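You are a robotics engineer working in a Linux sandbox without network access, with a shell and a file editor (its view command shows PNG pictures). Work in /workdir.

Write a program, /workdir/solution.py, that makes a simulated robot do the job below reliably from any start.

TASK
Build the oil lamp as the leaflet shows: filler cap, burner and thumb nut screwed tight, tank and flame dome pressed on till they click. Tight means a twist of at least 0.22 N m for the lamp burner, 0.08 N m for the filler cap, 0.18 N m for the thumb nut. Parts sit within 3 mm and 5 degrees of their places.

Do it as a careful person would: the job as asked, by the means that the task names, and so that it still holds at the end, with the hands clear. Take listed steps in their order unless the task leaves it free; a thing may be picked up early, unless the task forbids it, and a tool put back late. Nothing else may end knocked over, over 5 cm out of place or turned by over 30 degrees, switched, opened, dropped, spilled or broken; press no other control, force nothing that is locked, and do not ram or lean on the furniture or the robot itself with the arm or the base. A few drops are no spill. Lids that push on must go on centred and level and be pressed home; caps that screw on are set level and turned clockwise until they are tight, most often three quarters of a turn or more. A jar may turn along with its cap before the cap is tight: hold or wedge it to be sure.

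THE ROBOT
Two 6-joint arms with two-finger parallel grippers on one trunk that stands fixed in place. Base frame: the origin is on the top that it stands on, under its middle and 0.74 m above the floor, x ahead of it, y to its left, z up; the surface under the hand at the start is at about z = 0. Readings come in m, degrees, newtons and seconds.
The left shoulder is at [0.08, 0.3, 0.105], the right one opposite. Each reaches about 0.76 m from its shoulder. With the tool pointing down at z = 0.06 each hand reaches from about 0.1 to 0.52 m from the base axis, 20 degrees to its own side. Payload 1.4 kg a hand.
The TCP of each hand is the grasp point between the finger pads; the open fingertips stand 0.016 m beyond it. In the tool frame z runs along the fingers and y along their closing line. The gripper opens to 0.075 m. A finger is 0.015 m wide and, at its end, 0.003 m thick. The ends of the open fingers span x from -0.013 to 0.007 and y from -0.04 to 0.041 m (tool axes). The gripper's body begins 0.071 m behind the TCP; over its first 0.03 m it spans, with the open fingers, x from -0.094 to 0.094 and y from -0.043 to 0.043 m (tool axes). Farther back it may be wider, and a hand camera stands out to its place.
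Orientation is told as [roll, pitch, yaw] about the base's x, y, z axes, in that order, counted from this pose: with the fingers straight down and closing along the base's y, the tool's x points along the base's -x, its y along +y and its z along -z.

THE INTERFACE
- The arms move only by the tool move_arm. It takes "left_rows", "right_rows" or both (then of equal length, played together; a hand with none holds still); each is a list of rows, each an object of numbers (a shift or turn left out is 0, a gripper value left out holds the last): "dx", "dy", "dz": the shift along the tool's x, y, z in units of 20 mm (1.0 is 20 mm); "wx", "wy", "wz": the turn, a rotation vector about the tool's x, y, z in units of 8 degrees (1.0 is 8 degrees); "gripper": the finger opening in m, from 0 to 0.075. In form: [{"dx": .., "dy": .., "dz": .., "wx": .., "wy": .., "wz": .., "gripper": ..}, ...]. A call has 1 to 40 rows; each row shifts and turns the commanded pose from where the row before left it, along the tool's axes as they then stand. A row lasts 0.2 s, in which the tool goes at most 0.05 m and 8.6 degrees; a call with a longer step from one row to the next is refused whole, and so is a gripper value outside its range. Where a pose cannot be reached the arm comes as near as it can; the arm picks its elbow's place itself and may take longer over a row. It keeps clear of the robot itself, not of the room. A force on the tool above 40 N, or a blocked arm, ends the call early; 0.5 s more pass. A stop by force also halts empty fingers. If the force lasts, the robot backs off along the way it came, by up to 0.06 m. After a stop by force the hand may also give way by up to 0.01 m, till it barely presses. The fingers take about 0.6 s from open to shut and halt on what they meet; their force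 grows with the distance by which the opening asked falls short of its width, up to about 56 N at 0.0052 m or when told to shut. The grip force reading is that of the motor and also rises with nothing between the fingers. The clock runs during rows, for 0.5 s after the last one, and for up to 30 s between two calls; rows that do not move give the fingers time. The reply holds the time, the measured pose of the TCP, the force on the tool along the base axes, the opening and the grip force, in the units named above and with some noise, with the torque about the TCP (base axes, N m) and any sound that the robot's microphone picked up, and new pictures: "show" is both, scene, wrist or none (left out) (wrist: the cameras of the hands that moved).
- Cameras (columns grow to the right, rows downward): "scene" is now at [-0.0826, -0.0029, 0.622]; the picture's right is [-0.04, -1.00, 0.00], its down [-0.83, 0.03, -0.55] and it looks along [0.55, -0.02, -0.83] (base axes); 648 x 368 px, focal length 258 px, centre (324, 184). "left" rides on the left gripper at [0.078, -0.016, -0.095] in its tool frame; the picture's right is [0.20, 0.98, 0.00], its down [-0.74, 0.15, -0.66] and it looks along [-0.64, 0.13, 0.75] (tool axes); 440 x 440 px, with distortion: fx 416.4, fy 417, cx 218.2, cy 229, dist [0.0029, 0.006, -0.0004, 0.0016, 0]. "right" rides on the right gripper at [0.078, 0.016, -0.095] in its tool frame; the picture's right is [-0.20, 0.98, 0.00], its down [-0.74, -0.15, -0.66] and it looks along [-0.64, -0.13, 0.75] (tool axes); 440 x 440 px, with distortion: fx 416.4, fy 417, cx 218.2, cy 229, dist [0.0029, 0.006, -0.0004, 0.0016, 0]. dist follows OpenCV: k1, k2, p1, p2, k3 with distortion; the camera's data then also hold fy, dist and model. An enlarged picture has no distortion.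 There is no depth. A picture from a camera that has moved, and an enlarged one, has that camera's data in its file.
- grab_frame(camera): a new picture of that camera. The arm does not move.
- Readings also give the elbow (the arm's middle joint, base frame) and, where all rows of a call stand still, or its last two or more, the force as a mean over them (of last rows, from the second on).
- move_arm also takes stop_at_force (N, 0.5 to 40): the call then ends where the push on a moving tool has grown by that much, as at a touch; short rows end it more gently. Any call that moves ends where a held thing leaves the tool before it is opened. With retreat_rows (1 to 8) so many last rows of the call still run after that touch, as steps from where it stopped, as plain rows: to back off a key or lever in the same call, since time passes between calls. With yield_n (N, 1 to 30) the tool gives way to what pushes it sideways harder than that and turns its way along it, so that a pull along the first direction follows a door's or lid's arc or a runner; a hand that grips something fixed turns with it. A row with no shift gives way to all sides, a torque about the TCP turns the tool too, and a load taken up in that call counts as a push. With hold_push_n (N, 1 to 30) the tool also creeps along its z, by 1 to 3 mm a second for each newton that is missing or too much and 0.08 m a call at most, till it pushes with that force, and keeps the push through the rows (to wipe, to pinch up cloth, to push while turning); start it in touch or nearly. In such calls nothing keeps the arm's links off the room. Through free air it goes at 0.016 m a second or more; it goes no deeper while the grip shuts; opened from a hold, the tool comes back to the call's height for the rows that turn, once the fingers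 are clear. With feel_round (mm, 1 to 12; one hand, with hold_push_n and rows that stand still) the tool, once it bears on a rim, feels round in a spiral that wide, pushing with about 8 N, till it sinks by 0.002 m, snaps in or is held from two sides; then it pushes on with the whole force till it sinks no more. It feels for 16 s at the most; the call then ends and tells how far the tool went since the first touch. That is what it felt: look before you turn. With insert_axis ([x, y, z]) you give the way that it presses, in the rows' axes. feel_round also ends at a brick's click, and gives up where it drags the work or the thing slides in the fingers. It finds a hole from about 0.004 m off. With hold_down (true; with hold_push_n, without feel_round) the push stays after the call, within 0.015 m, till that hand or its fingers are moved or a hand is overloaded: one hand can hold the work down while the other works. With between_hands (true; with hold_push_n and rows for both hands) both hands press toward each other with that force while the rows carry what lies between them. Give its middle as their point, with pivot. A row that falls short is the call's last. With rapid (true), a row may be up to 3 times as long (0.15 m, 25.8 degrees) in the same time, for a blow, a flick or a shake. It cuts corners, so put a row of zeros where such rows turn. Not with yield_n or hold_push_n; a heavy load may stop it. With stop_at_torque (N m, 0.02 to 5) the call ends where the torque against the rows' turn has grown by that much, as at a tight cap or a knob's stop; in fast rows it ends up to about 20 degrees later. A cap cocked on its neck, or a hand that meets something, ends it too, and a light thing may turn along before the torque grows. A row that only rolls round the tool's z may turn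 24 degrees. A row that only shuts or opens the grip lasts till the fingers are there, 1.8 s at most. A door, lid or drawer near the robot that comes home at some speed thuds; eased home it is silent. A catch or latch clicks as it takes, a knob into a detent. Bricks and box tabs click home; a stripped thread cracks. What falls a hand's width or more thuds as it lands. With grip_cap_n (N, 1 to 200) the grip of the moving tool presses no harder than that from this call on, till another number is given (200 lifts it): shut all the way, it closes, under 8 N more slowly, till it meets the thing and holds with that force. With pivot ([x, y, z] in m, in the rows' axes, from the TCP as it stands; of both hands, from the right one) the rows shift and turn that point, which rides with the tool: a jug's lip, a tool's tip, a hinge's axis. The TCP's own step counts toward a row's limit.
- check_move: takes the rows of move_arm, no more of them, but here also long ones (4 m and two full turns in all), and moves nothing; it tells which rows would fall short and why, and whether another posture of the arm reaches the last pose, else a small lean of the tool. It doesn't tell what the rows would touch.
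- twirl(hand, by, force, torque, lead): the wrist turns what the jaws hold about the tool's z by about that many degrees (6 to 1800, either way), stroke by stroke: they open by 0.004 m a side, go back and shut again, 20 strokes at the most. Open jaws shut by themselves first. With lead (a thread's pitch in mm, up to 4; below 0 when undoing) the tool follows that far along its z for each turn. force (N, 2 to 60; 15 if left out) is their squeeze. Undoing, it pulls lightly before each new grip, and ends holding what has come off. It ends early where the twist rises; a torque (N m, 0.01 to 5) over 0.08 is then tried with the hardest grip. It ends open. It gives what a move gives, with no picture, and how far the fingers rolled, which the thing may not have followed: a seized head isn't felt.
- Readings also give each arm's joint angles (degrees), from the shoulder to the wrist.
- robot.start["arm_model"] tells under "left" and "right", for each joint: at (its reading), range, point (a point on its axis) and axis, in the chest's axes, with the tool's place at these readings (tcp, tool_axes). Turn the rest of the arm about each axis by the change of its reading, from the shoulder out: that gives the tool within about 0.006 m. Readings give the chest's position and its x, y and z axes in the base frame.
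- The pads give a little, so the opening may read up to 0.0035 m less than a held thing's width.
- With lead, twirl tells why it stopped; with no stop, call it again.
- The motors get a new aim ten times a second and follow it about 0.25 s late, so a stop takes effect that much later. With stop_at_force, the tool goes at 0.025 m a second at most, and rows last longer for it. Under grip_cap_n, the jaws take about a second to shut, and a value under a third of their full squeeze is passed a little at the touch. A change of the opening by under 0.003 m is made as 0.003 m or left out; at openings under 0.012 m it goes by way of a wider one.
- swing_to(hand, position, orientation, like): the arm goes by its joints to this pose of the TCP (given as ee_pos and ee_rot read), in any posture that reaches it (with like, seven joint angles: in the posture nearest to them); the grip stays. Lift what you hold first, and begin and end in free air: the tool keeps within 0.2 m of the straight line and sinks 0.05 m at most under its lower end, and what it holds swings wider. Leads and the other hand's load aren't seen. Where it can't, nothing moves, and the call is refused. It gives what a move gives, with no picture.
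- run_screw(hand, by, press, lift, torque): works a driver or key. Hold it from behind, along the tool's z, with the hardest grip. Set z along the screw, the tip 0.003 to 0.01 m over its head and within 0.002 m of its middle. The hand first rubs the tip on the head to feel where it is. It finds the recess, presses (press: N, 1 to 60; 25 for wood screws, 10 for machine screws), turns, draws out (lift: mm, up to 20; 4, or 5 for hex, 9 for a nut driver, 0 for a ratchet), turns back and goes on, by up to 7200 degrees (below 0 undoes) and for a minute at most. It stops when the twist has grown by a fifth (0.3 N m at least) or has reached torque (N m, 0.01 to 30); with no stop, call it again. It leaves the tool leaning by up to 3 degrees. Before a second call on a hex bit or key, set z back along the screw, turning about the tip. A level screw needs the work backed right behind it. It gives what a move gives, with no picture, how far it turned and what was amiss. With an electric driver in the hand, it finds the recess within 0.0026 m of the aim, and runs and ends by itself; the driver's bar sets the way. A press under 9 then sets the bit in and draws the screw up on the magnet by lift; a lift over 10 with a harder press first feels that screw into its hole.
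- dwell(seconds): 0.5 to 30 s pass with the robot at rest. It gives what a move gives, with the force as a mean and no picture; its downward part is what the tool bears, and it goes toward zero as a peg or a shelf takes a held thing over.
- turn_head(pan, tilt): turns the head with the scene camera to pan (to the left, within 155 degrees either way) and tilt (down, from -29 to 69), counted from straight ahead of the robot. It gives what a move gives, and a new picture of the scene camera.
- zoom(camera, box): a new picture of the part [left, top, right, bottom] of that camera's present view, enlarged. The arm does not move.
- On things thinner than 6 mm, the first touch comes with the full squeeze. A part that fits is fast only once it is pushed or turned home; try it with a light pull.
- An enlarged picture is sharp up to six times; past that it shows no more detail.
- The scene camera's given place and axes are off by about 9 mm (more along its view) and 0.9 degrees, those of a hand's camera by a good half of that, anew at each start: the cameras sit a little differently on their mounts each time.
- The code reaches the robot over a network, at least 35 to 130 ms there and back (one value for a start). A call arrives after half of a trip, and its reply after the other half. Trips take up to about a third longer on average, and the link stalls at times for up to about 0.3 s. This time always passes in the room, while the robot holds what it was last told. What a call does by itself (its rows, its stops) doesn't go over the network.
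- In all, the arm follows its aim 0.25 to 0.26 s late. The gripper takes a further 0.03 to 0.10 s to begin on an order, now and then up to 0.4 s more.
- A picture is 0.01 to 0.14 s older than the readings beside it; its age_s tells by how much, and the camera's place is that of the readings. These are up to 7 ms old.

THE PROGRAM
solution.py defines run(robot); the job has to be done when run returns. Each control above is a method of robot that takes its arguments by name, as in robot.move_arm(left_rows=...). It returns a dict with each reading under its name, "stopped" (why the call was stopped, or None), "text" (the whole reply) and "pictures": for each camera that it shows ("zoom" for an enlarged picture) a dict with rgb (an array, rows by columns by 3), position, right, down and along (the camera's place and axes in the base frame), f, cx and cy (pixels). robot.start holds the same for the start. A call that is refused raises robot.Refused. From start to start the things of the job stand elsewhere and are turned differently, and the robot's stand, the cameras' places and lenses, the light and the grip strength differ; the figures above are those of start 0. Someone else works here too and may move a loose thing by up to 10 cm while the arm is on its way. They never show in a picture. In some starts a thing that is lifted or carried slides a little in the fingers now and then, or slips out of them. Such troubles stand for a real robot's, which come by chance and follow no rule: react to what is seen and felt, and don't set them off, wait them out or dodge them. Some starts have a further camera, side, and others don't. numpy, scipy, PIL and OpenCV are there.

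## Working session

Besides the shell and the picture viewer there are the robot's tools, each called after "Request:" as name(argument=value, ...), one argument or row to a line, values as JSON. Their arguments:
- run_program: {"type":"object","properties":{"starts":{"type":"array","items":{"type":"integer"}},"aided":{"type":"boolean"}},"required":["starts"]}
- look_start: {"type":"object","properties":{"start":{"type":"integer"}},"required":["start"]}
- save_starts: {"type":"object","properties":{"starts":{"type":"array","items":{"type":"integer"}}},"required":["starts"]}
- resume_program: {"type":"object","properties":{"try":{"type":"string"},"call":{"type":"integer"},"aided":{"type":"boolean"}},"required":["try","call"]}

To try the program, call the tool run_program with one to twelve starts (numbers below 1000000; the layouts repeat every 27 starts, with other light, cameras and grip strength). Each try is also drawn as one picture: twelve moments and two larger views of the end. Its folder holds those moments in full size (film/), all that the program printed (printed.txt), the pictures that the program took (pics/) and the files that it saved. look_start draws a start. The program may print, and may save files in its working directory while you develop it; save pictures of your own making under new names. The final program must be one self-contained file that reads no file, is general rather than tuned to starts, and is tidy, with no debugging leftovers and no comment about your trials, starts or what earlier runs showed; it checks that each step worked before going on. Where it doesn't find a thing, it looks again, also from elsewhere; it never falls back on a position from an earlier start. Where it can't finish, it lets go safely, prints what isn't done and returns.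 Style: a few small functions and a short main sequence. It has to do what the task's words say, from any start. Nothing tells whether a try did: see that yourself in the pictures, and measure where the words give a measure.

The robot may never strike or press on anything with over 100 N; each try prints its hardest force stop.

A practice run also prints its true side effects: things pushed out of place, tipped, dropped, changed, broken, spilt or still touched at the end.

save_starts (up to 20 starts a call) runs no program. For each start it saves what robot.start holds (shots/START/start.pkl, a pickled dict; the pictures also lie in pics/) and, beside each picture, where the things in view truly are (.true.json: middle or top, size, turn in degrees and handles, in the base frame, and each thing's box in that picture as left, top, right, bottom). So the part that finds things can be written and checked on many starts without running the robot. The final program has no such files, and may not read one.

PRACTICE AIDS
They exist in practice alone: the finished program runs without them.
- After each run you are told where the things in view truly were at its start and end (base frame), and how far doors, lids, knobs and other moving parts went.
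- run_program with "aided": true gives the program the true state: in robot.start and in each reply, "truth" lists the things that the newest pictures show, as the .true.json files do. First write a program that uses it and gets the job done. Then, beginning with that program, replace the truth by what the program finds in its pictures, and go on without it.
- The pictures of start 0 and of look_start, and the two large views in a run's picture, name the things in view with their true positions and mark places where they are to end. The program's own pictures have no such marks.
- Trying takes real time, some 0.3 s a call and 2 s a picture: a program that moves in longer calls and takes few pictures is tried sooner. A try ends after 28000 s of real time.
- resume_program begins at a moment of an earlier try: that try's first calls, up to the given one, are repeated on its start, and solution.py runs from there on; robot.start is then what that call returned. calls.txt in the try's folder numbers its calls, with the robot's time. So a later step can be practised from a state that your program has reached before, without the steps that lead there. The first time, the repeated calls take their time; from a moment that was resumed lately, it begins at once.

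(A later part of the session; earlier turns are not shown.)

```bash
cd /workdir && cat src/f_job.py
```

```text
from e_shop import *


# ---------------------------------------------------------------- taking and laying down

Grip = collections.namedtuple("Grip", "frames width bite tilt force askews cost under firm", defaults=((0,), 0, 0, True))
Choice = collections.namedtuple("Choice", "grip frame tilt askew")


def across(*points, yaws=range(0, 360, 15)):
    """Frames at these points (mm) for the pads to bear on, closing along their y axes."""
    return [shift(*np.multiply(point, MM)) @ turn(2, yaw) for point in points for yaw in yaws]


RIM = [DISH @ turn(2, angle) @ shift(0.042, 0, 0.0353) @ turn(1, 78) @ turn(2, yaw)
       for angle in range(0, 360, 30) for yaw in (90, -90)]
ASKEW = (0, -10, 10, -20, 20)
GRIPS = {  # where the pads bear, the width there and how far they reach down (mm), best tilt, squeeze (N)
    "stand": [Grip(across((42, -32, 19), (-42, -32, 19), yaws=(0, 180)), 65.6, 10, 0, 200)],
    "tank": [Grip(across((0, 0, 34), yaws=(0, 180)), 58, 22, 0, 200, ASKEW)],
    "cap": [Grip(across((0, 0, 9)), 24.8, 11, 10, 30)],
    "washer": [Grip(across((0, 0, 1.75)), 50, 9, 0, 25, under=6), Grip(across((0, 0, 2.4)), 50, 2.8, 0, 25, cost=8)],
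    "burner": [Grip(across((0, 0, 12)), 44, 14, 10, 30)],
    "wick": [Grip(across((0, 0, 98)), 9.1, 7, 25, 15),
             Grip(across((0, 0, 52), (0, 0, 15), yaws=range(0, 360, 30)), 9.1, 7, 90, 15, cost=12, firm=False)],
    "collar": [Grip(across((0, 0, 12)), 58, 13, 15, 45)],
    "dome": [Grip(across((0, 0, 21.5)), 36, 9, 15, 200)],
    "reflector": [Grip(across((0, 0, 39), yaws=(90, -90)), 15.5, 16, 60, 200, ASKEW),
                  Grip(across((0, 0, 45), yaws=(90, -90)), 15.5, 16, 60, 200, ASKEW, 1.5),
                  Grip(RIM, 5.8, 10, 0, 200, ASKEW, 9, firm=False)],
    "nut": [Grip(across((0, 0, 9.5)), 25.6, 10, 30, 30)],
    "chimney": [Grip(across((0, 0, 141)), 39.8, 26, 42, 30),
                Grip(across((0, 0, 14), yaws=range(0, 360, 30)), 50.8, 14, 100, 40, cost=12, firm=False)],
}
PAD = np.array([(x, 0, z) for z in np.arange(-12, 16.1, 0.5) for x in np.arange(-30, 6.1, 0.5)
                if x > np.interp(z, *np.array(FINGER)[:, :2].T)]) * MM
BACK = shift(z=-0.06)
SQUAT = ("cap", "burner", "collar", "dome", "nut")
CLICKING = ("tank", "dome")
SPINS = np.arange(0, 360, 5)
NOWHERE = np.zeros((0, 3))


def lifted(part, tool):
    return shift(z=0.042 if part.name == "wick" else 0.02) @ tool


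def opening(grip, spare=22):
    return min(OPEN, (grip.width + spare) * MM)


def tilted(T, choice):
    return T @ choice.frame @ turn(1, -choice.tilt) @ turn(0, choice.askew)


def grasp_pose(part, T, choice):
    """The tool's pose for holding the part, which is at T."""
    tool = tilted(T, choice) @ DOWN
    heights = PAD @ tool[2, :3]
    bite = min(choice.grip.bite * MM, 1.35 * (tool[2, 3] - carry(T, part.mesh.points)[:, 2].min()) + choice.grip.under * MM)
    return tool @ shift(*-PAD[heights < heights.min() + bite].mean(0))


def squeezed(part, held, choice):
    """The part's pose in the hand once the pads have centred it."""
    point = choice.frame[:3, 3]
    normal = choice.frame[:3, 1] if part.name in ANGULAR else unit(held[1, :3] * (1, 1, 0))
    lever = np.cross(held[:3, :3] @ normal, (0, 1, 0))
    out = nudged(held, np.r_[unit(lever) * np.arcsin(min(length(lever), 1)), 0, 0, 0])
    out[:3, 3] += carry(held, point) * (1, 0, 1) - carry(out, point)
    return out


def touching(shop, part, T):
    """The table, the part and whatever it touches at T."""
    obstacles = Obstacles(shop.world, shop.world.placed())
    gaps = obstacles.gaps(carry(T, part.mesh.samples(200))).min(1)
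    return {None, part, *(owner for owner, gap in zip(obstacles.owners, gaps) if gap < 5 * MM)}


def above_table(grip, tool):
    """Whether the gripper stays above the table with its tool at that pose."""
    balls = hand_balls("left", opening(grip))
    heights = carry(tool, balls[:, :3])[:, 2] - balls[:, 3]
    return heights.min() > -MM and heights[2 * len(FINGER_BALLS):].min() > 4 * MM


def choices(part, T):
    """Grasps in which the fingers meet nothing of the part but what they grip; each with its cost."""
    own = Obstacles(None, [part])
    for grip in GRIPS[part.name]:
        thin = grip.frames is RIM
        shut = hand_balls("left", opening(grip, 12 if thin else 3))[:2 * len(FINGER_BALLS)]
        for choice in itertools.product([grip], grip.frames, range(-45, 46, 15) if thin else range(-160, 161, 5), grip.askews):
            choice = Choice(*choice)
            _, sideways, upward, _ = tilted(T, choice)[2]
            if upward > (0.05 if part.name == "chimney" else 0.45) and (thin or abs(sideways) < 0.45):
                tool = grasp_pose(part, T, choice)
                held = squeezed(part, inverse(tool) @ T, choice)
                if above_table(grip, tool) and np.min(own.gaps(carry(inverse(held), shut[:, :3]))[1:] - shut[:, 3]) > -MM:
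                    cost = grip.cost + abs(choice.tilt - grip.tilt) / 5 + abs(choice.askew) / 3 + 10 * abs(sideways) * (not thin)
                    yield cost + 30 * max(0.45 - upward, 0), choice, tool, held


def grasp_options(shop, part, but):
    """All grasps that clear the things round the part, best first, with how near they come to the robot's body."""
    T, trunk, options = shop.world.pose(part), shop.world.things["trunk"], []
    near, grasps = touching(shop, part, T), list(choices(part, T))
    for arm, grip in itertools.product(shop.arms, GRIPS[part.name]):
        room = Room(arm, opening(grip), near, [arm.other, trunk, *but])
        body = Room(arm, opening(grip), [None], [arm.other, *(thing for thing in shop.world.placed() if thing is not trunk)])
        shut = Room(arm, opening(grip, 0), [None], [arm.other, trunk, part, *but])
        for cost, choice, tool, held in grasps:
            ease = room.ease(tool, tool @ BACK, lifted(part, tool)) if choice.grip is grip else 0
            ease = min(ease, shut.ease(tool, scale=0.5)) if ease > 0 and grip.under else ease
            if ease > 0:
                cramped = max(25 - min(body.clearance(joints_for(arm.name, pose)) for pose in (tool, tool @ BACK)) / MM, 0)
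                tried = sum(np.exp(-length(between(tool, old) * (2, 2, 2, 30, 30, 30)) ** 2)
                            for other, old in shop.grasps if other is arm)
                options.append((ease - cost - 6 * tried - cramped / 4, arm, choice, held, tool, cramped, tried))
    return sorted(options, key=lambda option: -option[0])


def takings(shop, part, but=()):
    """Ways to take the part, best first: the merit, the arm, the choice of grasp and the part's pose in the hand.

    Grasps close to the robot's body are asked about, and the closest count only where there is no other.
    """
    options, kept = grasp_options(shop, part, but), []
    for closest, spare in ((21, 0.008), (55, 0.006), (55, 0)):
        kept, asked = [], 0
        for *option, tool, cramped, tried in options:
            asked += 0 < cramped < closest
            if not cramped or (cramped < closest and len(kept) < 15 and asked < 80 and admitted(shop, *option[1:3], tool, spare)):
                kept.append((option, tried))
        if any(tried < 0.5 for _, tried in kept):
            break
    return [option for option, _ in kept]


def admitted(shop, arm, choice, tool, spare):
    """Asks the robot about a grasp that is reached from the front, with so much to spare all round."""
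    shop.park(*shop.arms)
    if abs(arm.gap - opening(choice.grip)) > 4 * MM:
        arm.grip(opening(choice.grip))
    poses = [shift(*aside) @ tool @ shift(z=-back) for back in (0.06, 0.03, 0) for aside in spare * corners((-1, 1), (-1, 1), [-0.4])]
    path = [joints_for(arm.name, T) for T in poses]
    front = path[0] * (0.7, 1, 1, 1, 1, 1)
    return np.isfinite(path).all() and arm.admits([*np.linspace(arm.joints(), front, 4)[1:], *np.linspace(front, path[0], 4)[1:], *path])


def lamp_room(shop, arm, part, but=()):
    return Room(arm, opening(GRIPS[part.name][0], 12), shop.lamp(), [arm.other, part, *but], loaded=False)


def drop_of(held):
    """How far the fingertips reach below a part that is held so (mm)."""
    tips = carry(inverse(held), corners(FINGER[-1][1:3], [0], FINGER[-1][:1]) * MM)
    return max(-tips[:, 2].min() / MM, 0)


def mountings(shop, room, part, held):
    """The merit of mounting a part that is held so, and the tool's best pose for it with the part in its seat."""
    step, seat = STEPS[part.name], shop.seat_of(part) @ shift(z=1.3 * drop_of(held) * MM)
    tools = [seat @ turn(2, spin) @ inverse(held) for spin in ([0] if part.name in ANGULAR else SPINS)]
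    eases = np.array([room.ease(tool, tool @ shift(z=-0.035), shift(z=step.clear * MM) @ tool) for tool in tools])
    if step.twist:
        eases += sum(np.cumprod([np.roll(eases > 4, way * k) for k in range(1, 13)], axis=0).sum(0) for way in (1, -1)) / 3
    eases += 0.3 * (np.maximum(np.roll(eases, 2), 0) + np.maximum(np.roll(eases, -2), 0))
    return eases.max(), tools[eases.argmax()]


def fit_to_mount(part, choice, held):
    """Whether a grasp is firm enough for mounting, and upright enough for pressing or screwing."""
    return choice.grip.firm and -held[2, 2] > (0.85 if part.name in CLICKING else 0.55 if STEPS[part.name].twist else -1)


def sight_part(shop, arm, part):
    """Looks at a loose part from close by; if it is not where it should be, it is searched for round there."""
    middle = carry(shop.world.pose(part), part.mesh.centre)
    things = [thing for thing in shop.lamp() if thing.name == "tank" and part.name == "stand"] + [part]
    if not set(things) & set(shop.look(arm.camera, middle, part.mesh.radius + 0.03, things)):
        picture, part.local = shop.close_up(arm.camera, middle, 1.0), None
        shop.explain(picture)
        shop.find(picture, part, middle * (1, 1, 0))
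        raise Trouble(f"the {part.name} is not where it was")


def grips(arm):
    width = arm.choice.grip.width
    return width - 4.5 < arm.gap / MM < width / np.cos(np.radians(arm.choice.askew)) + 2.5


def check_grip(arm):
    if not grips(arm):
        raise Trouble(f"the {arm.name} hand has no proper grip")


def take(shop, part, arm, choice):
    """Closes in on the part, looking twice on the way, and grips it."""
    world = shop.world

    def goal():
        return grasp_pose(part, world.pose(part), choice)

    arm.choice = choice
    shop.grasps.append((arm, goal()))
    shop.park(arm.other)
    arm.grip(opening(choice.grip))
    arm.travel(joints_for(arm.name, goal() @ BACK))
    sight_part(shop, arm, part)
    arm.glide(goal() @ shift(z=-0.03))
    sight_part(shop, arm, part)
    arm.settle(goal() @ shift(z=-0.02), 1.5 * MM)
    arm.glide(goal() @ shift(z=-0.002), stop_at_force=15)
    arm.settle(goal(), 0.8 * MM)
    arm.grip(0, choice.grip.force)
    check_grip(arm)
    world.put(part, squeezed(part, world.seen_from(arm.hand, part), choice), doubt(1.5, 1.5, 0.7, 0.7), arm.hand)
    arm.load, arm.mishaps, part.handled = part, 0, True


def lift(shop, arm):
    arm.glide(lifted(arm.load, arm.pose()))
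    sight_load(shop, arm)


def let_go(shop, arm, parent=None, spare=12):
    """Opens the fingers and draws them back."""
    part, arm.load = arm.load, None
    shop.world.hand_over(part, parent, doubt(1.5, 1.5, 1.5, 1.5))
    arm.grip(opening(arm.choice.grip, spare))
    arm.move(arm.within_reach(arm.pose() @ shift(z=-0.035)))


def free_spots(shop, part, avoid):
    """Spots on the table with room round them for the part and a hand."""
    spots = grid(0.025, (0.1, 0.66), (-0.7, 0.7))
    low, high = shop.top.edges
    on = carry(inverse(shop.world.pose(shop.top)), spots)[:, :2]
    spots = spots[np.all((on > low + 0.1) & (on < high - 0.1), axis=1)]
    obstacles = Obstacles(shop.world, [thing for thing in shop.world.placed() if thing is not part])
    room = np.minimum(obstacles.gaps(spots + 0.01 * UP)[1:].min(0), cdist(spots, avoid).min(1, initial=1))
    room -= length(part.mesh.points[:, :2]).max()
    return spots[room > 0.025], room[room > 0.025]


def layings(shop, part, avoid):
    """Spots and turns for laying the part down so that it is easy to take again: the best first, and some of the rest."""
    here, options = shop.world.pose(part)[:3, 3], []
    bases = [base_of(name) for name in (SIDE if part.name != "reflector" else ["left"])]
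    for spot, space in zip(*free_spots(shop, part, avoid)):
        base = min(bases, key=lambda base: length(spot - base))
        cost = 10 * abs(length((spot - base)[:2]) - 0.33) + 3 * length(spot - here) - 20 * min(space, 0.07)
        cost += 0.1 * min(len(shop.grasps), 8) * RANDOM.random()
        yaw = heading(spot - base) - (90 if part.name != "tank" else 180 * (base[1] < 0))
        options += [(cost + abs(turned) / 100, spot, yaw + turned) for turned in range(-150, 181, 30)]
    options = [option[1:] for option in sorted(options, key=lambda option: option[0])]
    return options[:400] + options[400::11]


def rests_for(part):
    """The ways in which the part may come to lie, each with the tilt and roll at which it is let go."""
    leans = {UPRIGHT: (0, 15, 30), LYING: (0, 15)} if part.name in SQUAT else {(52, 0): (0, -20, -40)}
    return [(rest, (rest[0] + more, rest[1])) for rest in RESTS[part.name] for more in leans.get(rest, [0])]


def holding(part, tilt, choice, held):
    """The spin of a held part that lets the hand lay it down with that tilt, and the tool's pose on it; or None."""
    T = resting(part, tilt, 0)
    spin = turn(2, (heading(T[2]) - heading(-held[2])) * (part.name not in ANGULAR))
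    grasp = spin @ inverse(held)
    return (spin, grasp) if (T @ grasp)[2, 2] < -0.05 and above_table(choice.grip, T @ grasp) else None


def onward_grasps(shop, part, rest):
    """The arms and grasps (tool poses on the part) that get it from that rest to its usual one, or straight to its seat."""
    usual = [tilt for other, tilt in rests_for(part) if other == RESTS[part.name][0] != rest]
    due = part is shop.wanted and part.name in ANGULAR and stand_placed(shop, part)
    rooms, grasps = [lamp_room(shop, arm, part) for arm in shop.arms], []
    for _, choice, _, held in sorted(choices(part, resting(part, rest, 0)), key=lambda grasp: grasp[0]) if usual or due else []:
        if any(holding(part, tilt, choice, held) for tilt in usual):
            grasps += [(arm, inverse(held)) for arm in shop.arms]
        elif due and fit_to_mount(part, choice, held):
            grasps += [(room.arm, inverse(held)) for room in rooms if mountings(shop, room, part, held)[0] > 5]
    return grasps[::len(grasps) // 60 * 2 + 1]


def reachable_layings(shop, part, ways, avoid):
    """Poses on the table that these ways of holding can reach, each with its way and how well it leads on (0 to 1)."""
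    rooms = {arm: Room(arm, opening(GRIPS[part.name][0]), [None], [arm.other, part], loaded=False) for arm in shop.arms}

    def reaches(arm, tool, least=6):
        return rooms[arm].ease(tool, tool @ BACK, lifted(part, tool)) > least

    for rest, tilt in rests_for(part):
        able = [(arm, choice, *hold) for _, arm, choice, held in ways for hold in [holding(part, tilt, choice, held)] if hold]
        onward = onward_grasps(shop, part, rest) if able else []
        settled = rest == RESTS[part.name][0] and not onward
        for spot, yaw in layings(shop, part, avoid) if able else []:
            T, landed = (shift(*spot) @ resting(part, way, yaw) for way in (tilt, rest))
            way = next((way for way in able[:30] if reaches(way[0], T @ way[3], 9 if tilt == UPRIGHT else 6)), None)
            if way:
                yield settled + sum(reaches(arm, landed @ grasp, 8) for arm, grasp in onward) / 5, T @ way[2], *way[:2]
                if not onward:
                    break


def find_laying(shop, part, ways, avoid=NOWHERE):
    """The best pose on the table that one of these ways of holding the part can reach, and that way."""
    options = []
    for promise, *laying in reachable_layings(shop, part, ways, avoid):
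        if promise >= 1:
            return laying
        options.append((promise + 0.3 * RANDOM.random(), laying))
    if not options:
        raise Trouble(f"no way to move the {part.name}")
    return max(options, key=lambda option: option[0])[1]


def set_aside(shop, part, avoid=NOWHERE):
    """Moves a loose part to a better place on the table."""
    T, arm, choice = find_laying(shop, part, takings(shop, part), avoid)
    take(shop, part, arm, choice)
    lift(shop, arm)
    lay_down(shop, arm, T)


def unload(shop, arm):
    """Lays down what the arm holds."""
    lay_down(shop, arm, find_laying(shop, arm.load, [(0, arm, arm.choice, shop.world.seen_from(arm.hand, arm.load))])[0])


def loose_near(shop, point, part):
    """The loose parts round a point other than this one, the nearest first."""
    loose = [thing for thing in shop.in_view() if thing.name in GRIPS and not thing.in_lamp() and thing is not part]
    gaps = [length((shop.world.pose(thing)[:3, 3] - point)[:2]) for thing in loose]
    return [loose[i] for i in np.argsort(gaps) if gaps[i] < 0.22]


def lay_down(shop, arm, T):
    world, part = shop.world, arm.load

    def goal(height):
        held = world.seen_from(arm.hand, part)
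        return shift(z=height) @ (T if part.name in ANGULAR else spun_like(T, planned @ held)) @ inverse(held)

    planned = T @ inverse(world.seen_from(arm.hand, part))
    arm.travel(joints_for(arm.name, goal(0.04)))
    sight_load(shop, arm)
    arm.glide(goal(0.015))
    arm.settle(goal(0.012), 2 * MM)
    arm.follow(arm.line(goal(-0.003), 0.003), stop_at_force=8)
    arm.relax()
    let_go(shop, arm, spare=22)
    world.put(part, T, doubt_lying(part, T))
    sight_part(shop, arm, part)


def sight_load(shop, arm):
    """Measures how the part sits in the hand, where it may have slid or swung round."""
    world, part = shop.world, arm.load
    check_grip(arm)
    if part in shop.look(arm.camera, arm.pose()[:3, 3], 0.03 + part.mesh.radius, [part]):
        return
    picture, held = shop.close_up(arm.camera, arm.pose()[:3, 3], 1.0), world.seen_from(arm.hand, part)
    pivot, options = shift(*carry(held, arm.choice.frame[:3, 3])), [(LEAST_MERIT.get(part.colour, 0.3), held)]
    for angle in range(-90, 91, 15):
        saved = world.x.copy(), world.P.copy()
        world.put(part, pivot @ turn(1, angle) @ inverse(pivot) @ held, SLIDES[1], arm.hand)
        options.append((world.fit(picture, part, 0.2) * world.colour_share(picture, part), world.seen_from(arm.hand, part)))
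        world.x, world.P = saved
    world.put(part, max(options, key=lambda option: option[0])[1], SLIDES[1], arm.hand)


# ---------------------------------------------------------------- the stand's place

BERTHS = {"chimney": 0.06, "rack": 0.01}
PLATE = np.array([p for p in corners(np.linspace(-81, 81, 21), np.linspace(-79, 79, 21), [8]) if abs(p[:2]).max() > 78]) * MM


def slide_path(start, goal, delay, bow):
    """Poses of the stand on a bowed way from start to goal; it begins to turn after a share of that way."""
    step, times = between(start, goal), np.linspace(0, 1 + delay, 24)
    aside = 4 * bow * np.cross(UP, unit(step[3:]))
    return [nudged(start, np.r_[step[:3] * turned, (step[3:] + aside * (1 - gone)) * gone])
            for turned, gone in zip(np.maximum(times - delay, 0), np.minimum(times, 1))]


def misplacement(spot):
    """How far a spot lies outside those where the lamp leaves each arm room to work and to watch the other."""
    left, right = (length((spot - base_of(name))[:2]) for name in SIDE)
    return max(abs(left - 0.4) - 0.08, abs(right - 0.37) - 0.07, 0.2 - spot[0], (spot[0] - 0.3) / 2)


def stand_placed(shop, part):
    """Whether the stand is where both arms can work on the lamp; that matters most for the reflector."""
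    if not shop.things["stand"].known():
        return False
    T, strict = shop.world.pose(shop.things["stand"]), part.name in ("tank", "reflector")
    turned = abs(wrapped(heading(T[:, 0]) - heading(T[:3, 3] - base_of("left")) + 62))
    return misplacement(T[:3, 3]) < shop.allowance + (0.02 if strict else 0.05) and turned < (15 if strict else 23)


def in_the_way(obstacles, path):
    """The things that the stand would meet on a path or crowd at its end."""
    gaps = np.array([obstacles.gaps(carry(T, PLATE)).min(1) for T in path])
    berth = np.array([BERTHS.get(owner and owner.name, 0) for owner in obstacles.owners])
    hit = (gaps.min(0) < np.minimum(0.015 + berth, gaps[0] - 0.002)) | (gaps[-1] < 0.025 + 1.3 * berth * (berth > 0.02))
    return list(dict.fromkeys(owner for owner, blocked in zip(obstacles.owners[1:], hit[1:]) if blocked))


def plan_slide(shop):
    """The path to a place where both arms can work on the lamp, and the parts that lie in the way."""
    start, best = shop.world.pose(shop.things["stand"]), (np.inf,)
    obstacles = Obstacles(shop.world, [thing for thing in shop.world.placed() if not thing.in_lamp()])
    for spot in sorted(grid(0.02, (0.15, 0.42), (-0.2, 0.17)), key=misplacement):
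        goal = shift(*spot) @ turn(2, heading(spot - base_of("left")) - 62)
        for delay, bow in itertools.product((0, 0.5, 1), (0, -0.04, 0.04, -0.08, 0.08)):
            cost = 14 * length(spot - (0.26, 0, 0)) + 400 * max(misplacement(spot), 0) + 0.1 * delay + 5 * abs(bow)
            if cost < best[0]:
                path = slide_path(start, goal, delay, bow)
                blockers = in_the_way(obstacles, path)
                cost += sum(1 if thing.name in GRIPS and thing.name not in ("wick", "washer") else 60 for thing in blockers)
                best = min(best, (cost, path, [thing for thing in blockers if thing.name in GRIPS]), key=lambda plan: plan[0])
    return best[1:]


def slide_on(shop, path):
    """Drags the stand by a pair of its clips as far along the path as one grasp allows."""
    world, stand, options = shop.world, shop.things["stand"], []
    for _, arm, choice, held in takings(shop, stand)[:60]:
        room, count = Room(arm, OPEN, [None], [arm.other, *shop.lamp()]), 0
        lamp = Obstacles(world, shop.lamp())
        for T in path:
            tool = T @ inverse(held)
            if room.ease(tool, tool @ BACK) < 4:
                break
            links = arm_balls(arm.name, joints_for(arm.name, tool), BODY_BALLS)
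            if np.min(lamp.gaps(carry(path[0] @ inverse(T), links[:, :3])) - links[:, 3]) < 0.012:
                break
            count += 1
        options.append((count - len(options) / 20, count, arm, choice))
    if not options or max(count for _, count, _, _ in options) < 3:
        raise Trouble("no way to move the stand")
    _, count, arm, choice = max(options, key=lambda option: option[0])
    take(shop, stand, arm, choice)
    tools = [T @ inverse(world.seen_from(arm.hand, stand)) for T in path[:count]]
    reply = arm.follow([joints_for(arm.name, T) for a, b in zip(tools, tools[1:]) for T in straight(a, b)], stop_at_force=25)
    arm.relax()
    let_go(shop, arm)
    T = world.pose(stand)
    world.put(stand, shift(*T[:2, 3]) @ turn(2, heading(T[:, 0])), doubt(0.1, 5, 8, 0.2))
    sight_part(shop, arm, stand)
    if reply["stopped"]:
        raise Trouble("the stand did not slide all the way")
    return path[count - 1:]
```

```bash
cd /workdir && cat src/d_arm.py
```

```text
from c_vision import *


# ---------------------------------------------------------------- keeping clear

LEVERS = np.radians([0.5, 0.5, 0.45, 0.28, 0.22, 0.16])
PARKED = np.array([0.0, -25, 70, 45, 90, 0])
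TABLE = block((-2000, 2000), (-2000, 2000), (-100, 0))
RANDOM = np.random.default_rng(0)


class Obstacles:
    """The table's block and those of some things, as they stand in the world or else in their own frames."""

    def __init__(self, world, things):
        blocks = [(thing, world.pose(thing) @ T if world else T, *rest) for thing in things for T, *rest in thing.blocks]
        self.owners, poses, halves, rounded = zip((None, *TABLE), *blocks)
        self.views = np.array([inverse(T) for T in poses])
        self.halves, self.rounded = np.array(halves)[:, None], np.array(rounded)

    def gaps(self, points):
        """The distance of each block from each point."""
        at = points @ self.views[:, :3, :3].swapaxes(1, 2) + self.views[:, None, :3, 3]
        at[self.rounded, :, 0], at[self.rounded, :, 1] = length(at[self.rounded, :, :2]), 0
        beyond = np.abs(at) - self.halves
        return length(np.maximum(beyond, 0)) + np.minimum(beyond.max(2), 0)


class Room:
    """What an arm must keep clear of; its fingers and load may come close to the near things."""

    def __init__(self, arm, gap=None, near=(), but=(), loaded=True):
        world, other = arm.world, arm.other
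        self.arm = arm
        self.obstacles = Obstacles(world, [thing for thing in world.placed() if thing is not arm.load and thing not in but])
        self.others = arm_balls(other.name, PARKED if other in but else other.joints(), hand_balls(other.name, other.gap))
        self.balls = hand_balls(arm.name, arm.gap if gap is None else gap)
        if arm.load and loaded:
            points = carry(world.seen_from(arm.hand, arm.load), arm.load.mesh.samples(50))
            self.balls = np.vstack([np.c_[points, np.zeros(50)], self.balls])
        tips = np.pad(self.balls[:, 3] < 0.006, (0, 2 + len(LINK_BALLS)))
        fingers = np.arange(len(tips)) < len(self.balls) - len(BODY_BALLS) - len(STALK_BALLS)
        self.lenient = np.array([(owner in near) & (tips if owner and owner.in_lamp() else fingers) for owner in self.obstacles.owners])
        self.lenient[[owner is world.things["trunk"] for owner in self.obstacles.owners], -len(LINK_BALLS):2 - len(LINK_BALLS)] = True

    def clearance(self, q):
        balls = arm_balls(self.arm.name, q, self.balls)
        at, radii = balls[:, :3], balls[:, 3]
        gaps = self.obstacles.gaps(at) - radii
        others = cdist(at, self.others[:, :3]) - radii[:, None] - self.others[:, 3]
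        upper = slice(-len(LINK_BALLS), 3 - len(LINK_BALLS))
        own = cdist(at[:len(self.balls)], at[upper]) - radii[:len(self.balls), None] - radii[upper]
        wrist = length(at[-1, :2] - base_of(self.arm.name)[:2]) - 0.07
        return min(np.where(self.lenient & (gaps > -MM), 1, gaps).min(), others.min() - 0.018, 3 * own.min(), 3 * wrist)

    def ease(self, *poses, scale=1):
        """How easily the tool takes these poses (0 to 15); -inf if it cannot take one."""
        joints = [joints_for(self.arm.name, T) for T in poses]
        room = min(joint_room(self.arm.readings(q)) for q in joints)
        clearance = min(self.clearance(q) for q in joints) / scale if room > 4 else 0
        return min(clearance / 0.002, 10.0) + min(room / 4, 5.0) if clearance > 0.004 else -np.inf


class Router:
    """Finds a way between two postures that keeps a margin, or less where the ends force it."""

    def __init__(self, room, start, goal, margin):
        self.room, self.ends, self.margin = room, np.array([start, goal]), margin
        self.tight = np.array([room.clearance(q) for q in self.ends]) - 2 * MM

    def reach(self, a, b):
        """The farthest posture on the straight way from a to b."""
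        way, done, share = np.abs(b - a) @ LEVERS, 0.0, 0.0
        while done < 1:
            q = a + share * (b - a)
            needed = min(self.margin, np.min(self.tight + 0.15 * length((self.ends - q) * LEVERS)))
            spare = self.room.clearance(q) - needed
            if spare < 0:
                return a + done * (b - a)
            done, share = share, min(1.0, share + (spare + 0.008) / max(way, 1e-6))
        return b

    def sample(self):
        """A posture near the straight way, drawn more or less toward the parked one."""
        q = self.ends[0] + RANDOM.random() * (self.ends[1] - self.ends[0])
        q = q + RANDOM.random() ** 2 * (PARKED - q) * (0, 1, 1, 1, 1, 0) + RANDOM.normal(0, (10, 8, 10, 15, 10, 20))
        return np.clip(q, LOWEST + 6, HIGHEST - 6)

    def way(self, attempts=400):
        start, goal = self.ends
        trees = [[[start]], [[goal]]]
        for attempt in range(attempts):
            self.margin *= 0.6 if attempt % 100 == 99 else 1
            target = self.sample() if attempt else goal
            for tree in trees if attempt % 2 == 0 else trees[::-1]:
                branch = min(tree, key=lambda branch: length((branch[-1] - target) * LEVERS))
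                target = self.reach(branch[-1], target)
                tree.append(branch + [target])
            if trees[0][-1][-1] is trees[1][-1][-1]:
                return self.shortened(trees[0][-1] + trees[1][-1][-2::-1])
        return None

    def shortened(self, path):
        for rounds in range(3):
            if rounds:
                path = [q for a, b in zip(path, path[1:]) for q in (a, (2 * a + b) / 3, (a + 2 * b) / 3)] + path[-1:]
            kept, i = path[:1], 0
            while i < len(path) - 1:
                i = next(j for j in range(len(path) - 1, i, -1) if j == i + 1 or self.reach(path[i], path[j]) is path[j])
                kept.append(path[i])
            path = kept
        return path


# ---------------------------------------------------------------- an arm

DEAD_BAND = np.array([0.08, 0.15, 0.0, 0.45, 0.5, 0.45])
ROW_UNITS = np.repeat([np.radians(8), 0.02], 3)
OPEN = 0.075
STIFFNESS = 3000.0


class Arm:
    """Moves one arm to true poses, allowing for the errors and the friction of its joints."""

    def __init__(self, shop, name):
        self.shop, self.world, self.name = shop, shop.world, name
        start = shop.robot.start
        self.aim = pose_of(start[name + "_ee_pos"], start[name + "_ee_rot"])
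        self.hand = self.world.add_hand(name, joints_for(name, self.aim))
        self.camera, self.fingers = self.world.add(Thing(name + " camera")), self.world.add(Thing(name + " fingers"))
        self.camera.lens = lens_of(name, start["pictures"][name])
        self.world.put(self.camera, inverse(self.aim) @ camera_pose(start["pictures"][name]), doubt(0.5, 0.5, 4, 4), self.hand)
        self.world.put(self.fingers, np.eye(4), doubt(), self.hand)
        self.way, self.gap, self.mishaps = np.zeros(6), -1.0, 0
        self.load = self.choice = self.other = None
        self.read(start)

    def read(self, reply):
        self.world.moved(self.hand, joints_for(self.name, pose_of(reply[self.name + "_ee_pos"], reply[self.name + "_ee_rot"])))
        if abs(reply[self.name + "_finger_gap"] - self.gap) > 0.15 * MM:
            self.gap = reply[self.name + "_finger_gap"]
            self.fingers.mesh = finger_mesh(self.gap)

    def pose(self):
        return self.world.pose(self.hand)

    def joints(self):
        return self.hand.q + self.world.joint_errors(self.hand, self.hand.q)

    def readings(self, q):
        return q - self.world.joint_errors(self.hand, q) if np.isfinite(q[0]) else q

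    def resting_aim(self):
        """The commanded pose at which the arm would stand as it does, pressing on nothing."""
        return tool_pose(self.name, self.hand.q + DEAD_BAND * self.way)

    def rows(self, aims):
        """The robot's argument for going from the present aim through these."""
        steps = [between(np.eye(4), inverse(a) @ b) / ROW_UNITS for a, b in zip([self.aim, *aims], aims)]
        return {self.name + "_rows": [dict(zip(("wx", "wy", "wz", "dx", "dy", "dz"), step.tolist())) for step in steps]}

    def admits(self, path):
        """Whether the robot, which keeps clear of its own body, lets the arm go through these true postures."""
        poses = [tool_pose(self.name, self.readings(q)) for q in path[::-(len(path) // 40 + 1)][::-1]]
        return "fall short" not in self.shop.robot.check_move(**self.rows(poses))["text"]

    def play(self, aims, **options):
        """Commands these poses, a row each; the reply's "stopped" also tells of a row that fell short and of a link that leant."""
        for first in range(0, len(aims), 40):
            rows, self.aim = self.rows(aims[first:first + 40]), aims[:first + 40][-1]
            reply = self.shop.call("move_arm", **rows, **options)
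            amiss = re.findall(r"out of reach|leant on something", reply["text"])
            if reply["stopped"] or amiss:
                self.aim = self.resting_aim()
                return dict(reply, stopped=reply["stopped"] or amiss[0])
        return reply

    def follow(self, path, rest=2, **options):
        """Goes through true postures, with each joint led by its dead band."""
        aims, last = [self.aim], self.hand.q
        for q in map(self.readings, path):
            if joint_room(q) < -1.5:
                raise Trouble("a pose is out of reach")
            turning = (np.abs(q - last) > 0.12) | ((q - last) * self.way > 0)
            self.way, last = np.where(turning, np.sign(q - last), self.way), np.where(turning, q, last)
            aims += straight(aims[-1], tool_pose(self.name, q + DEAD_BAND * self.way), 0.045, 8.0)
        return self.play(aims[1:] + aims[-1:] * rest, **options)

    def move(self, path, trust=1.0, **options):
        """Follows a path through free air, and takes the place reached as the new reckoning."""
        reply = self.follow(path, **options)
        self.aim = nudged(self.aim, trust * between(self.aim, self.resting_aim()))
        if reply["stopped"]:
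            raise Trouble(f"the {self.name} arm was stopped: {reply['stopped']}")

    def relax(self):
        """Stops pressing."""
        self.play(straight(self.aim, self.resting_aim()))

    def feel_down(self, reach, force):
        """Presses down and feels round for a hole, then stops pressing."""
        axis = -self.pose()[2, :3]
        reply = self.play([self.aim] * 2, hold_push_n=force, feel_round=reach, insert_axis=axis.tolist())
        self.aim = shift(z=-reply[self.name + "_wrist_force"][2] / STIFFNESS) @ self.resting_aim()
        self.relax()

    def line(self, T, step=0.01):
        return [joints_for(self.name, pose) for pose in straight(self.pose(), T, step)]

    def within_reach(self, T):
        """As much of the straight way to a pose as the joints allow."""
        return list(itertools.takewhile(lambda q: joint_room(self.readings(q)) > 0, self.line(T)))

    def glide(self, T, **options):
        self.move(self.line(T), **options)

    def route(self, q, margin, attempts=400):
        """Postures on a way round whatever is between, wider where the robot asks for that; None if there is none."""
        paths = []
        for more in (0, 0.015, 0.035):
            way = Router(Room(self), self.joints(), q, margin + more).way(attempts)
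            if not way:
                break
            paths.append([posture for a, b in zip(way, way[1:]) for posture in eased(a, b, 0.025 if self.load else 0.04)])
            if self.admits(paths[-1]):
                return paths[-1]
        return paths[0] if paths else None

    def travel(self, q):
        if joint_room(self.readings(q)) < 0:
            raise Trouble("a pose is out of reach")
        path = self.route(q, 0.02)
        if not path:
            raise Trouble(f"no free way for the {self.name} arm")
        self.go_along(path)

    def go_along(self, path):
        """Follows a long path, with a fresh reckoning shortly before its end."""
        if len(path) > 14:
            self.move(path[:-6])
        self.move(path[-6 * (len(path) > 14):])

    def settle(self, T, within, point=(0, 0, 0), upward=1.0, tries=5):
        """Corrects till a point that rides with the tool is in place; the wrist moves only if it must."""
        for attempt in range(tries):
            q, wanted = self.joints(), joints_for(self.name, T)
            wrist = np.abs(wanted - q)[3:] > 0.8 + 0.5 * attempt
            if not wrist.any() and length((carry(T, point) - carry(self.pose(), point)) * (1, 1, upward)) < within:
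                return
            q[3:] = np.where(wrist, wanted[3:], q[3:])
            for _ in range(2):
                pose, joints, axes = chain(self.name, q)
                at = carry(pose, point)
                q[:3] += np.degrees(np.linalg.solve(np.cross(axes[:3], at - joints[:3]).T, carry(T, point) - at))
            self.move([q], trust=0.6, stop_at_force=20)

    def grip(self, gap, force=200):
        self.shop.call("move_arm", **{self.name + "_rows": [{"gripper": float(min(gap, OPEN))}]}, grip_cap_n=force)

    def rise(self):
        """Leaves the start pose straight upward, leaning out as far as the wrist needs."""
        T = self.pose()
        outward = turn(2, SIDE[self.name] * self.joints()[0])
        axis = outward[:3, 1]
        heights = np.linspace(T[2, 3], 0.3, 9)[1:]
        self.move([joints_for(self.name, nudged(T, np.r_[-axis * max(z - 0.14, 0) * 4.9, 0, 0, z - T[2, 3]])) for z in heights])


def eased(a, b, step):
    """Postures from a (left out) to b that begin and end slowly."""
    rows = int(length((b - a) * LEVERS) / step) + 2
    return [a + (b - a) * (1 - np.cos(np.pi * (i + 1) / rows)) / 2 for i in range(rows)]


def lens_of(name, data):
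    """A camera's name, focal length, centre and picture size."""
    return name, data["f"], np.array([data["cx"], data["cy"]]), np.array(np.shape(data["rgb"])[1::-1])
```

```bash
cd /workdir && cat src/e_shop.py
```

```text
from d_arm import *


# ---------------------------------------------------------------- looking

UPRIGHT, LYING, INVERTED = (0, 0), (90, 0), (180, 0)
RESTS = {  # tilt and roll of the ways in which a part may lie, the usual one first
    **dict.fromkeys(("cap", "collar", "dome", "nut"), (UPRIGHT, LYING, INVERTED)),
    **dict.fromkeys(("leaflet", "stand", "rack", "tank", "washer"), (UPRIGHT,)),
    "burner": (UPRIGHT, LYING, (118, 0)), "wick": (LYING,), "chimney": (UPRIGHT, (80, 0), (99, 0)),
    "reflector": ((52, 0), (90, 46.6), (90, -46.6), LYING, (-90, 0)),
}
ANGULAR = ("leaflet", "stand", "tank", "rack", "reflector")
HOLDERS = {"wick": corners([0], [0], [8]), "washer": corners(range(40, 101, 4), range(-20, 21, 4), (9, 18)),
           "reflector": corners([-80], [25], [69])}
SLIDES = [doubt(0.3, 0.3, 0.2, 0.2), np.r_[np.radians([2, 10, 2]), 0.005, 0.0005, 0.005]]
LEAST_FIT = {"glass": 0.25, "black": 0.3}
LEAST_MERIT = {"glass": 0.2, "mirror": 0.42}


def grid(step, xs=(-0.04, 0.9), ys=(-0.8, 0.8)):
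    return corners(np.arange(*xs, step), np.arange(*ys, step), [0])


def resting(thing, rest, yaw):
    """The thing's pose when it lies on the origin in that way."""
    T = turn(2, yaw) @ turn(0, -rest[0]) @ turn(2, rest[1])
    x, y, _ = carry(T, thing.mesh.centre) * (rest != UPRIGHT)
    return shift(-x, -y, -carry(T, thing.mesh.points)[:, 2].min()) @ T


def poses_of(thing, rest):
    yaws = range(0, 360, 10) if thing.name in ANGULAR else range(0, 360, 15) if rest[0] % 180 else [0]
    return [resting(thing, rest, yaw) for yaw in yaws]


def doubt_lying(thing, T):
    """How far off a guess of a thing that lies on something may be."""
    if thing.name == "wick" and lean(T) < 20:
        return doubt(2, 0, 8, 0.7)
    if thing.name in ("reflector", "washer") or lean(T) % 180 > 1 or T[2, 3] > 0.005:
        return doubt(7, 7, 8, 7 if thing.name == "washer" else 4)
    return doubt(0.1, 6 * (thing.name in ANGULAR), 8, 0.2)


class Shop:
    """The robot with its arms and cameras, and all that it has seen."""

    def __init__(self, robot):
        self.robot, self.world = robot, World()
        self.things = {thing.name: self.world.add(thing) for thing in make_things()}
        for thing in (make_trunk(), make_plates()):
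            self.world.put(self.world.add(thing), np.eye(4), doubt())
        self.head, self.top = self.world.add(Thing("scene")), self.world.add(Thing("table top"))
        self.arms = [Arm(self, name) for name in SIDE]
        self.arms[0].other, self.arms[1].other = self.arms[::-1]
        self.wanted, self.troubles, self.clicked, self.grasps, self.allowance = None, 0, False, [], 0.0

    def call(self, control, **arguments):
        reply = getattr(self.robot, control)(**arguments)
        for arm in self.arms:
            arm.read(reply)
        self.clicked |= bool(re.search(r"heard:.*(snap|click)", reply["text"]))
        return reply

    def zoom(self, camera, low, high):
        box = [int(round(v)) for v in (*low, *high)]
        return self.robot.zoom(camera=camera.lens[0], box=box)["pictures"]["zoom"]

    def close_up(self, camera, point, radius):
        """An enlarged picture of what lies within the radius round a point."""
        _, f, centre, size = camera.lens
        at = carry(inverse(self.world.pose(camera)), point)
        half = size / size.min() * np.clip(f * radius / max(at[2], 0.02), size.min() / 10, size.min() / 2 - 1)
        middle = np.clip(at[:2] / max(at[2], 0.02) * f + centre, half, size - half)
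        self.world.age(camera)
        return Picture(camera, self.zoom(camera, middle - half, middle + half))

    def overview(self, pan, tilt):
        """The head's whole view, pieced together from enlarged pictures."""
        data = self.call("turn_head", pan=pan, tilt=tilt)["pictures"]["scene"]
        self.head.lens = _, f, centre, size = lens_of("scene", data)
        self.world.put(self.head, camera_pose(data), doubt(0.9, 0.9, 8, 8))
        f, centre, whole = 2.8 * f, 2.8 * centre, np.zeros((*(2.8 * size[::-1]).astype(int), 3), np.float32)
        for corner in itertools.product((0, 0.32, 0.64), repeat=2):
            (x0, y0), (x1, y1) = np.int32(size * corner), np.int32(size * np.add(corner, 0.36))
            tile = self.zoom(self.head, (x0, y0), (x1, y1))
            gain = np.mean(data["rgb"][y0:y1, x0:x1], axis=(0, 1)) / np.mean(tile["rgb"], axis=(0, 1))
            k = f / tile["f"]
            M = np.array([[k, 0, centre[0] - k * tile["cx"]], [0, k, centre[1] - k * tile["cy"]]])
            cv2.warpAffine(np.float32(tile["rgb"] * gain), M, whole.shape[1::-1], whole, borderMode=cv2.BORDER_TRANSPARENT)
        return Picture(self.head, {"rgb": whole, "f": f, "cx": centre[0], "cy": centre[1]})

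    def fit(self, picture, thing, wanted=False):
        """Fits a thing; one in a hand may have slid and a wanted one may have been nudged, if enough shows to tell."""
        loose = thing.parent if thing.mounted and thing.name == "tank" else thing
        holder = next((arm for arm in self.arms if arm.load is loose), None)
        if holder:
            doubts = SLIDES if thing.colour != "glass" or picture.camera is holder.camera else SLIDES[:1]
        elif wanted and loose.parent is None and thing.name != "rack":
            doubts = [doubt(), 0.6 * doubt_lying(loose, self.world.pose(loose))]
        else:
            doubts = [doubt()]
        if len(doubts) > 1 and self.world.showing(picture, thing)[1] < 0.25:
            doubts = doubts[:1]
        quality = self.world.refit(picture, thing, LEAST_FIT.get(thing.colour, 0.38), loose, doubts, self.possible)
        if quality and thing.parent is None:
            self.ground(thing)
        return quality

    def possible(self, thing):
        """No part sinks deeper onto the lamp than its seat."""
        if thing.name not in STEPS or thing.mounted or self.host_of(thing) not in self.lamp():
            return True
        x, y, z = (inverse(self.seat_of(thing)) @ self.world.pose(thing))[:3, 3]
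        return np.hypot(x, y) > 8 * MM or z > -4 * MM

    def ground(self, thing):
        """A loose thing neither sinks into what it lies on nor hovers over it."""
        points = carry(self.world.pose(thing), thing.mesh.points)
        lowest = points[points[:, 2].argmin()]
        levels = self.floors(lowest * (1, 1, 0) + 0.006 * corners((-1, 1), (-1, 1), [0]), thing)[:, 2]
        if np.ptp(levels) < MM and -0.012 < lowest[2] - levels[0] < 0.005 * (thing.name != "reflector"):
            self.world.ground(thing, lowest, levels[0])

    def lamp(self):
        return [thing for thing in self.world.placed() if thing.in_lamp()]

    def host_of(self, part):
        return self.things[STEPS[part.name].host]

    def seat_of(self, part):
        return self.world.pose(self.host_of(part)) @ shift(*np.multiply(STEPS[part.name].seat, MM))

    def in_view(self):
        """The things whose places are known well enough to be fitted."""
        return [thing for thing in self.things.values() if thing.known() and thing.name != "leaflet"]

    def look(self, camera, point, radius, things=()):
        """Fits these things and all others in a camera's view; tells which of them were seen."""
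        picture, fingers = self.close_up(camera, point, radius), [arm.fingers for arm in self.arms if arm.camera is camera]
        order = [*fingers, *things, *(thing for thing in self.in_view() if thing not in things)]
        return [thing for thing in order if self.fit(picture, thing, thing in things)]

    # ------------------------------------------------------------ finding

    def floors(self, spots, thing):
        """The spots raised onto the stand, the tank or the rack where one of these lies under them."""
        spots = spots.copy()
        for under in (self.things[name] for name in ("stand", "rack", "tank")):
            if under.known() and thing.name not in ANGULAR[:4]:
                T, half, _ = under.blocks[0]
                T = self.world.pose(under) @ T
                inside = np.all(np.abs(carry(inverse(T), spots)[:, :2]) < half[:2], axis=1)
                spots[inside, 2] = T[2, 3] + half[2]
        return spots

    def places(self, thing, spots):
        """Poses and spots where the thing may be, the likelier ones first, each with its weight."""
        rack, areas, unsteady = self.things["rack"], [spots], thing.handled or thing.name == "reflector"
        if self.troubles and thing.name in STEPS and self.host_of(thing) in self.lamp():
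            yield poses_of(thing, UPRIGHT), carry(self.seat_of(thing), corners([0], [0], (0, 0.005))), 1
        if rack.known() and thing.name in HOLDERS:
            holder = carry(self.world.pose(rack), HOLDERS[thing.name] * MM)
            yield poses_of(thing, UPRIGHT), holder, 1
            near = length(spots - holder[0]) < 0.25
            if thing.name == "reflector" and near.sum() < 0.5 * len(spots):
                areas.insert(0, spots[near])
        for area, rest in itertools.product(areas, RESTS[thing.name]):
            yield poses_of(thing, rest), area, 1 if rest == RESTS[thing.name][0] else 0.85 if unsteady else 0.6

    def find(self, picture, thing, around=None):
        """Searches the picture for a thing: all over the table till it is plainly found, or round a point in every pose."""
        step, best, thing.local = 0.007 if thing.name in ANGULAR else 0.004, (0, None), None
        spots, least = self.floors(grid(step), thing), LEAST_MERIT.get(thing.colour, 0.3)
        if around is not None:
            spots = spots[length((spots - around)[:, :2]) < 0.16]
        others = Obstacles(self.world, [other for other in self.in_view() if other.parent is None and other.name != "rack"])
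        searched = picture.unprinted() if thing.name == "leaflet" else picture
        tries = 20 if thing.name in ("leaflet", "rack", "reflector") else 8
        for poses, spots, weight in self.places(thing, spots):
            found = self.world.search(searched, thing, poses, spots, step, doubt_lying, tries)
            found = [(weight * merit, T) for merit, T in found
                     if np.mean(others.gaps(carry(T, thing.mesh.samples(100)))[1:].min(0, initial=1) < -3 * MM) < 0.08]
            best = max([best, *found], key=lambda result: result[0])
            if best[0] > 1.3 * least and around is None:
                break
        if best[0] > least:
            self.world.put(thing, best[1], doubt_lying(thing, best[1]))
            if thing.name != "leaflet":  # its shape is too loosely known to correct the camera by
                self.world.fit(picture, thing, 0.2)
                self.ground(thing)
            self.world.explain(picture, thing)
        return thing.known()

    def missing(self):
        return [thing for thing in self.things.values() if thing.local is None]

    def measure_top(self, picture):
        """Finds the table's edges, and keeps the arms from going past the far three."""
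        T = self.world.pose(self.things["rack"])
        spots = carry(T, grid(0.01, (-1.2, 1.2), (-1.2, 0.6)))
        at = carry(inverse(self.world.pose(self.head)), spots)
        table = cv2.erode(picture.likeness("table"), np.ones((7, 7), np.uint8))
        on = carry(inverse(T), spots[(picture.read(table, picture.pixels(at)) > 0.5) & (at[:, 2] > 0.2)]) / MM
        (left, front, _), (right, back, _) = np.percentile(on, (0.1, 99.9), axis=0)
        self.top.blocks = [block(xs, ys, (-100, 1500)) for xs, ys in (
            ((left - 500, left - 100), (front + 300, back)), ((right + 10, right + 500), (front, back)),
            ((left, right), (back + 10, back + 500)))]
        self.top.edges = np.array([(left, front), (right, back)]) * MM
        self.world.put(self.top, np.eye(4), doubt(), self.things["rack"])

    def viewpoints(self, room, point, distances, hidden=(), worth=lambda way: 0):
        """Postures from which a hand's camera has a good view of the point, each with its merit and the arm."""
        arm, sight = room.arm, Obstacles(self.world, [thing for thing in self.world.placed() if thing not in hidden])
        eye, ray = arm.camera.local[:3, 3], unit(arm.camera.local[:3, 2] + (0.12, 0, 0.1))
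        outward, views = heading(point - base_of(arm.name)), []
        for rolls in ((0,), (-30, 30), (-60, 60), (-90, 90)):
            for yaw, tilt, roll, distance in itertools.product(range(-135, 136, 15), range(-30, 51, 10), rolls, distances):
                T = turn(2, outward + yaw) @ turn(1, -tilt) @ DOWN @ nudged(np.eye(4), np.r_[np.radians(roll) * ray, 0, 0, 0])
                way = T[:3, :3] @ ray
                T[:3, 3] = point - distance * way - T[:3, :3] @ eye
                ease = room.ease(T, scale=2)
                if ease > 5:
                    line = point - np.arange(0.04, distance, 0.015)[:, None] * way
                    clear = min(sight.gaps(line)[1:].min(), (cdist(line, room.others[:, :3]) - room.others[:, 3]).min())
                    merit = ease + min(clear, 0.025) / 0.002 + worth(way) - abs(roll) / 30
                    views.append((merit + RANDOM.normal(0, 0.3 + min(self.troubles, 2)), arm, joints_for(arm.name, T)))
            if len(views) > 80:
                break
        return views

    def turn_to(self, viewpoints, alone=True):
        """Takes an arm to the best viewpoint to which there is a way, and tells which arm."""
        failed = []
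        for _, arm, q in sorted(viewpoints, key=lambda viewpoint: -viewpoint[0]):
            if len(failed) < 8 and all(length((q - other) * LEVERS) > 0.15 for other in failed):
                self.park(*[arm.other] * alone)
                path = arm.route(q, 0.03, 80 + 40 * len(failed))
                if path:
                    arm.go_along(path)
                    return arm
                failed.append(q)

    def park(self, *arms):
        for arm in arms:
            if length((arm.joints() - PARKED) * LEVERS) > 0.05:
                arm.travel(PARKED)

    def review(self, picture, around=None, doubtful=()):
        """Confirms the loose things that a picture should show and searches it for the others; gives those that are gone."""
        lost = {}
        for thing in self.in_view():
            if thing.known() and thing.parent is None and thing.name != "rack" and self.shows(picture, thing):
                if thing in doubtful or not self.fit(picture, thing, True):
                    lost[thing], thing.local = self.world.pose(thing), None
        self.explain(picture)
        for thing in self.missing():
            self.find(picture, thing, lost[thing][:3, 3] if thing in lost and around is not None else around)
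        return {thing: T for thing, T in lost.items() if not thing.known()}

    def survey(self, pan=0, tilt=55):
        """Clears the head's view of the table and reviews that."""
        self.park(*self.arms)
        picture = self.overview(pan, tilt)
        self.take_bearings(picture)
        self.review(picture)
        if not self.top.known() and self.things["rack"].known():
            self.measure_top(picture)

    def peer(self, arm, point, doubtful=()):
        """Reviews a hand's whole view, and the head's if something is gone; tells whether it gave bearings."""
        picture = self.close_up(arm.camera, point, 1.0)
        agreed = self.take_bearings(picture)
        gone = self.review(picture, point, doubtful)
        for thing, T in gone.items():
            self.world.put(thing, T, doubt_lying(thing, T))
        if gone:
            self.survey()
        return agreed

    def face(self, thing):
        """Takes a hand's camera to look at a thing from the side, and tells which arm's."""
        T = self.world.pose(thing)
        middle, views = carry(T, thing.mesh.centre), []
        hidden = [thing, *(other for other in self.things.values() if other.mounted and thing.in_lamp())]
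        for arm in self.arms:
            def worth(way):
                _, behind, above = -way @ T[:3, :3]
                angle = min(behind + 0.3, 0) + 0.5 * above if thing.name == "reflector" else -abs(way[2] + 0.7)
                return 10 * angle - 15 * length(middle - base_of(arm.name))

            views += self.viewpoints(Room(arm, but=[arm.other]), middle, (0.24, 0.3, 0.36), hidden, worth)
        return self.turn_to(views)

    def inspect(self, thing):
        """Looks at a loose thing and its neighbours; if in doubt it is found afresh."""
        arm, T = self.face(thing), self.world.pose(thing)
        if arm:
            self.peer(arm, carry(T, thing.mesh.centre), [thing] if self.troubles or lean(T) > 15 else [])

    def shows(self, picture, thing):
        """Whether much of the thing would show in the picture, and large enough."""
        near = picture.camera is self.head or length(self.world.seen_from(picture.camera, thing)[:3, 3]) < 0.45
        return near and self.world.showing(picture, thing)[1] > 0.5

    def take_bearings(self, picture):
        """Fits the things in a hand's view, starting from the one that most others agree with."""
        world, things = self.world, self.in_view()
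        saved = world.x, world.P
        results = [(0.55, *saved)]
        for first in things:
            if self.fit(picture, first):
                results.append((sum(self.fit(picture, thing) for thing in things if thing is not first), world.x, world.P))
            world.x, world.P = saved
        agreement, world.x, world.P = max(results, key=lambda result: result[0])
        return agreement > 0.55

    def scan(self, arm, needed=0):
        """Looks over the table with a hand till nothing is missing and so many views have given bearings."""
        for x, y in ((0.32, 0.05), (0.36, 0.28), (0.2, 0.15), (0.45, 0.1), (0.45, 0.52), (0.2, 0.5), (0.3, -0.1), (0.58, 0.3)):
            point = np.array([x, -SIDE[arm.name] * y, 0])
            views = self.viewpoints(Room(arm), point, (0.32, 0.38, 0.44), worth=lambda way: -8 * way[2])
            if (needed > 0 or self.missing()) and self.turn_to(views):
                needed -= self.peer(arm, point)
        self.park(arm)

    def explain(self, picture):
        for thing in self.world.placed():
            if thing.mesh:
                self.world.explain(picture, thing)

    def get_ready(self):
        """Measures each hand's camera against its fingers, clears the view and looks round."""
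        for arm in self.arms:
            for gap in (0.02, OPEN):
                arm.grip(gap)
                self.look(arm.camera, arm.pose()[:3, 3], 1.0)
            arm.rise()
        for pan, tilt in ((0, 55), (-20, 48), (20, 48)):
            if self.missing():
                self.survey(pan, tilt)
        for arm in self.arms:
            self.scan(arm, 3)
```

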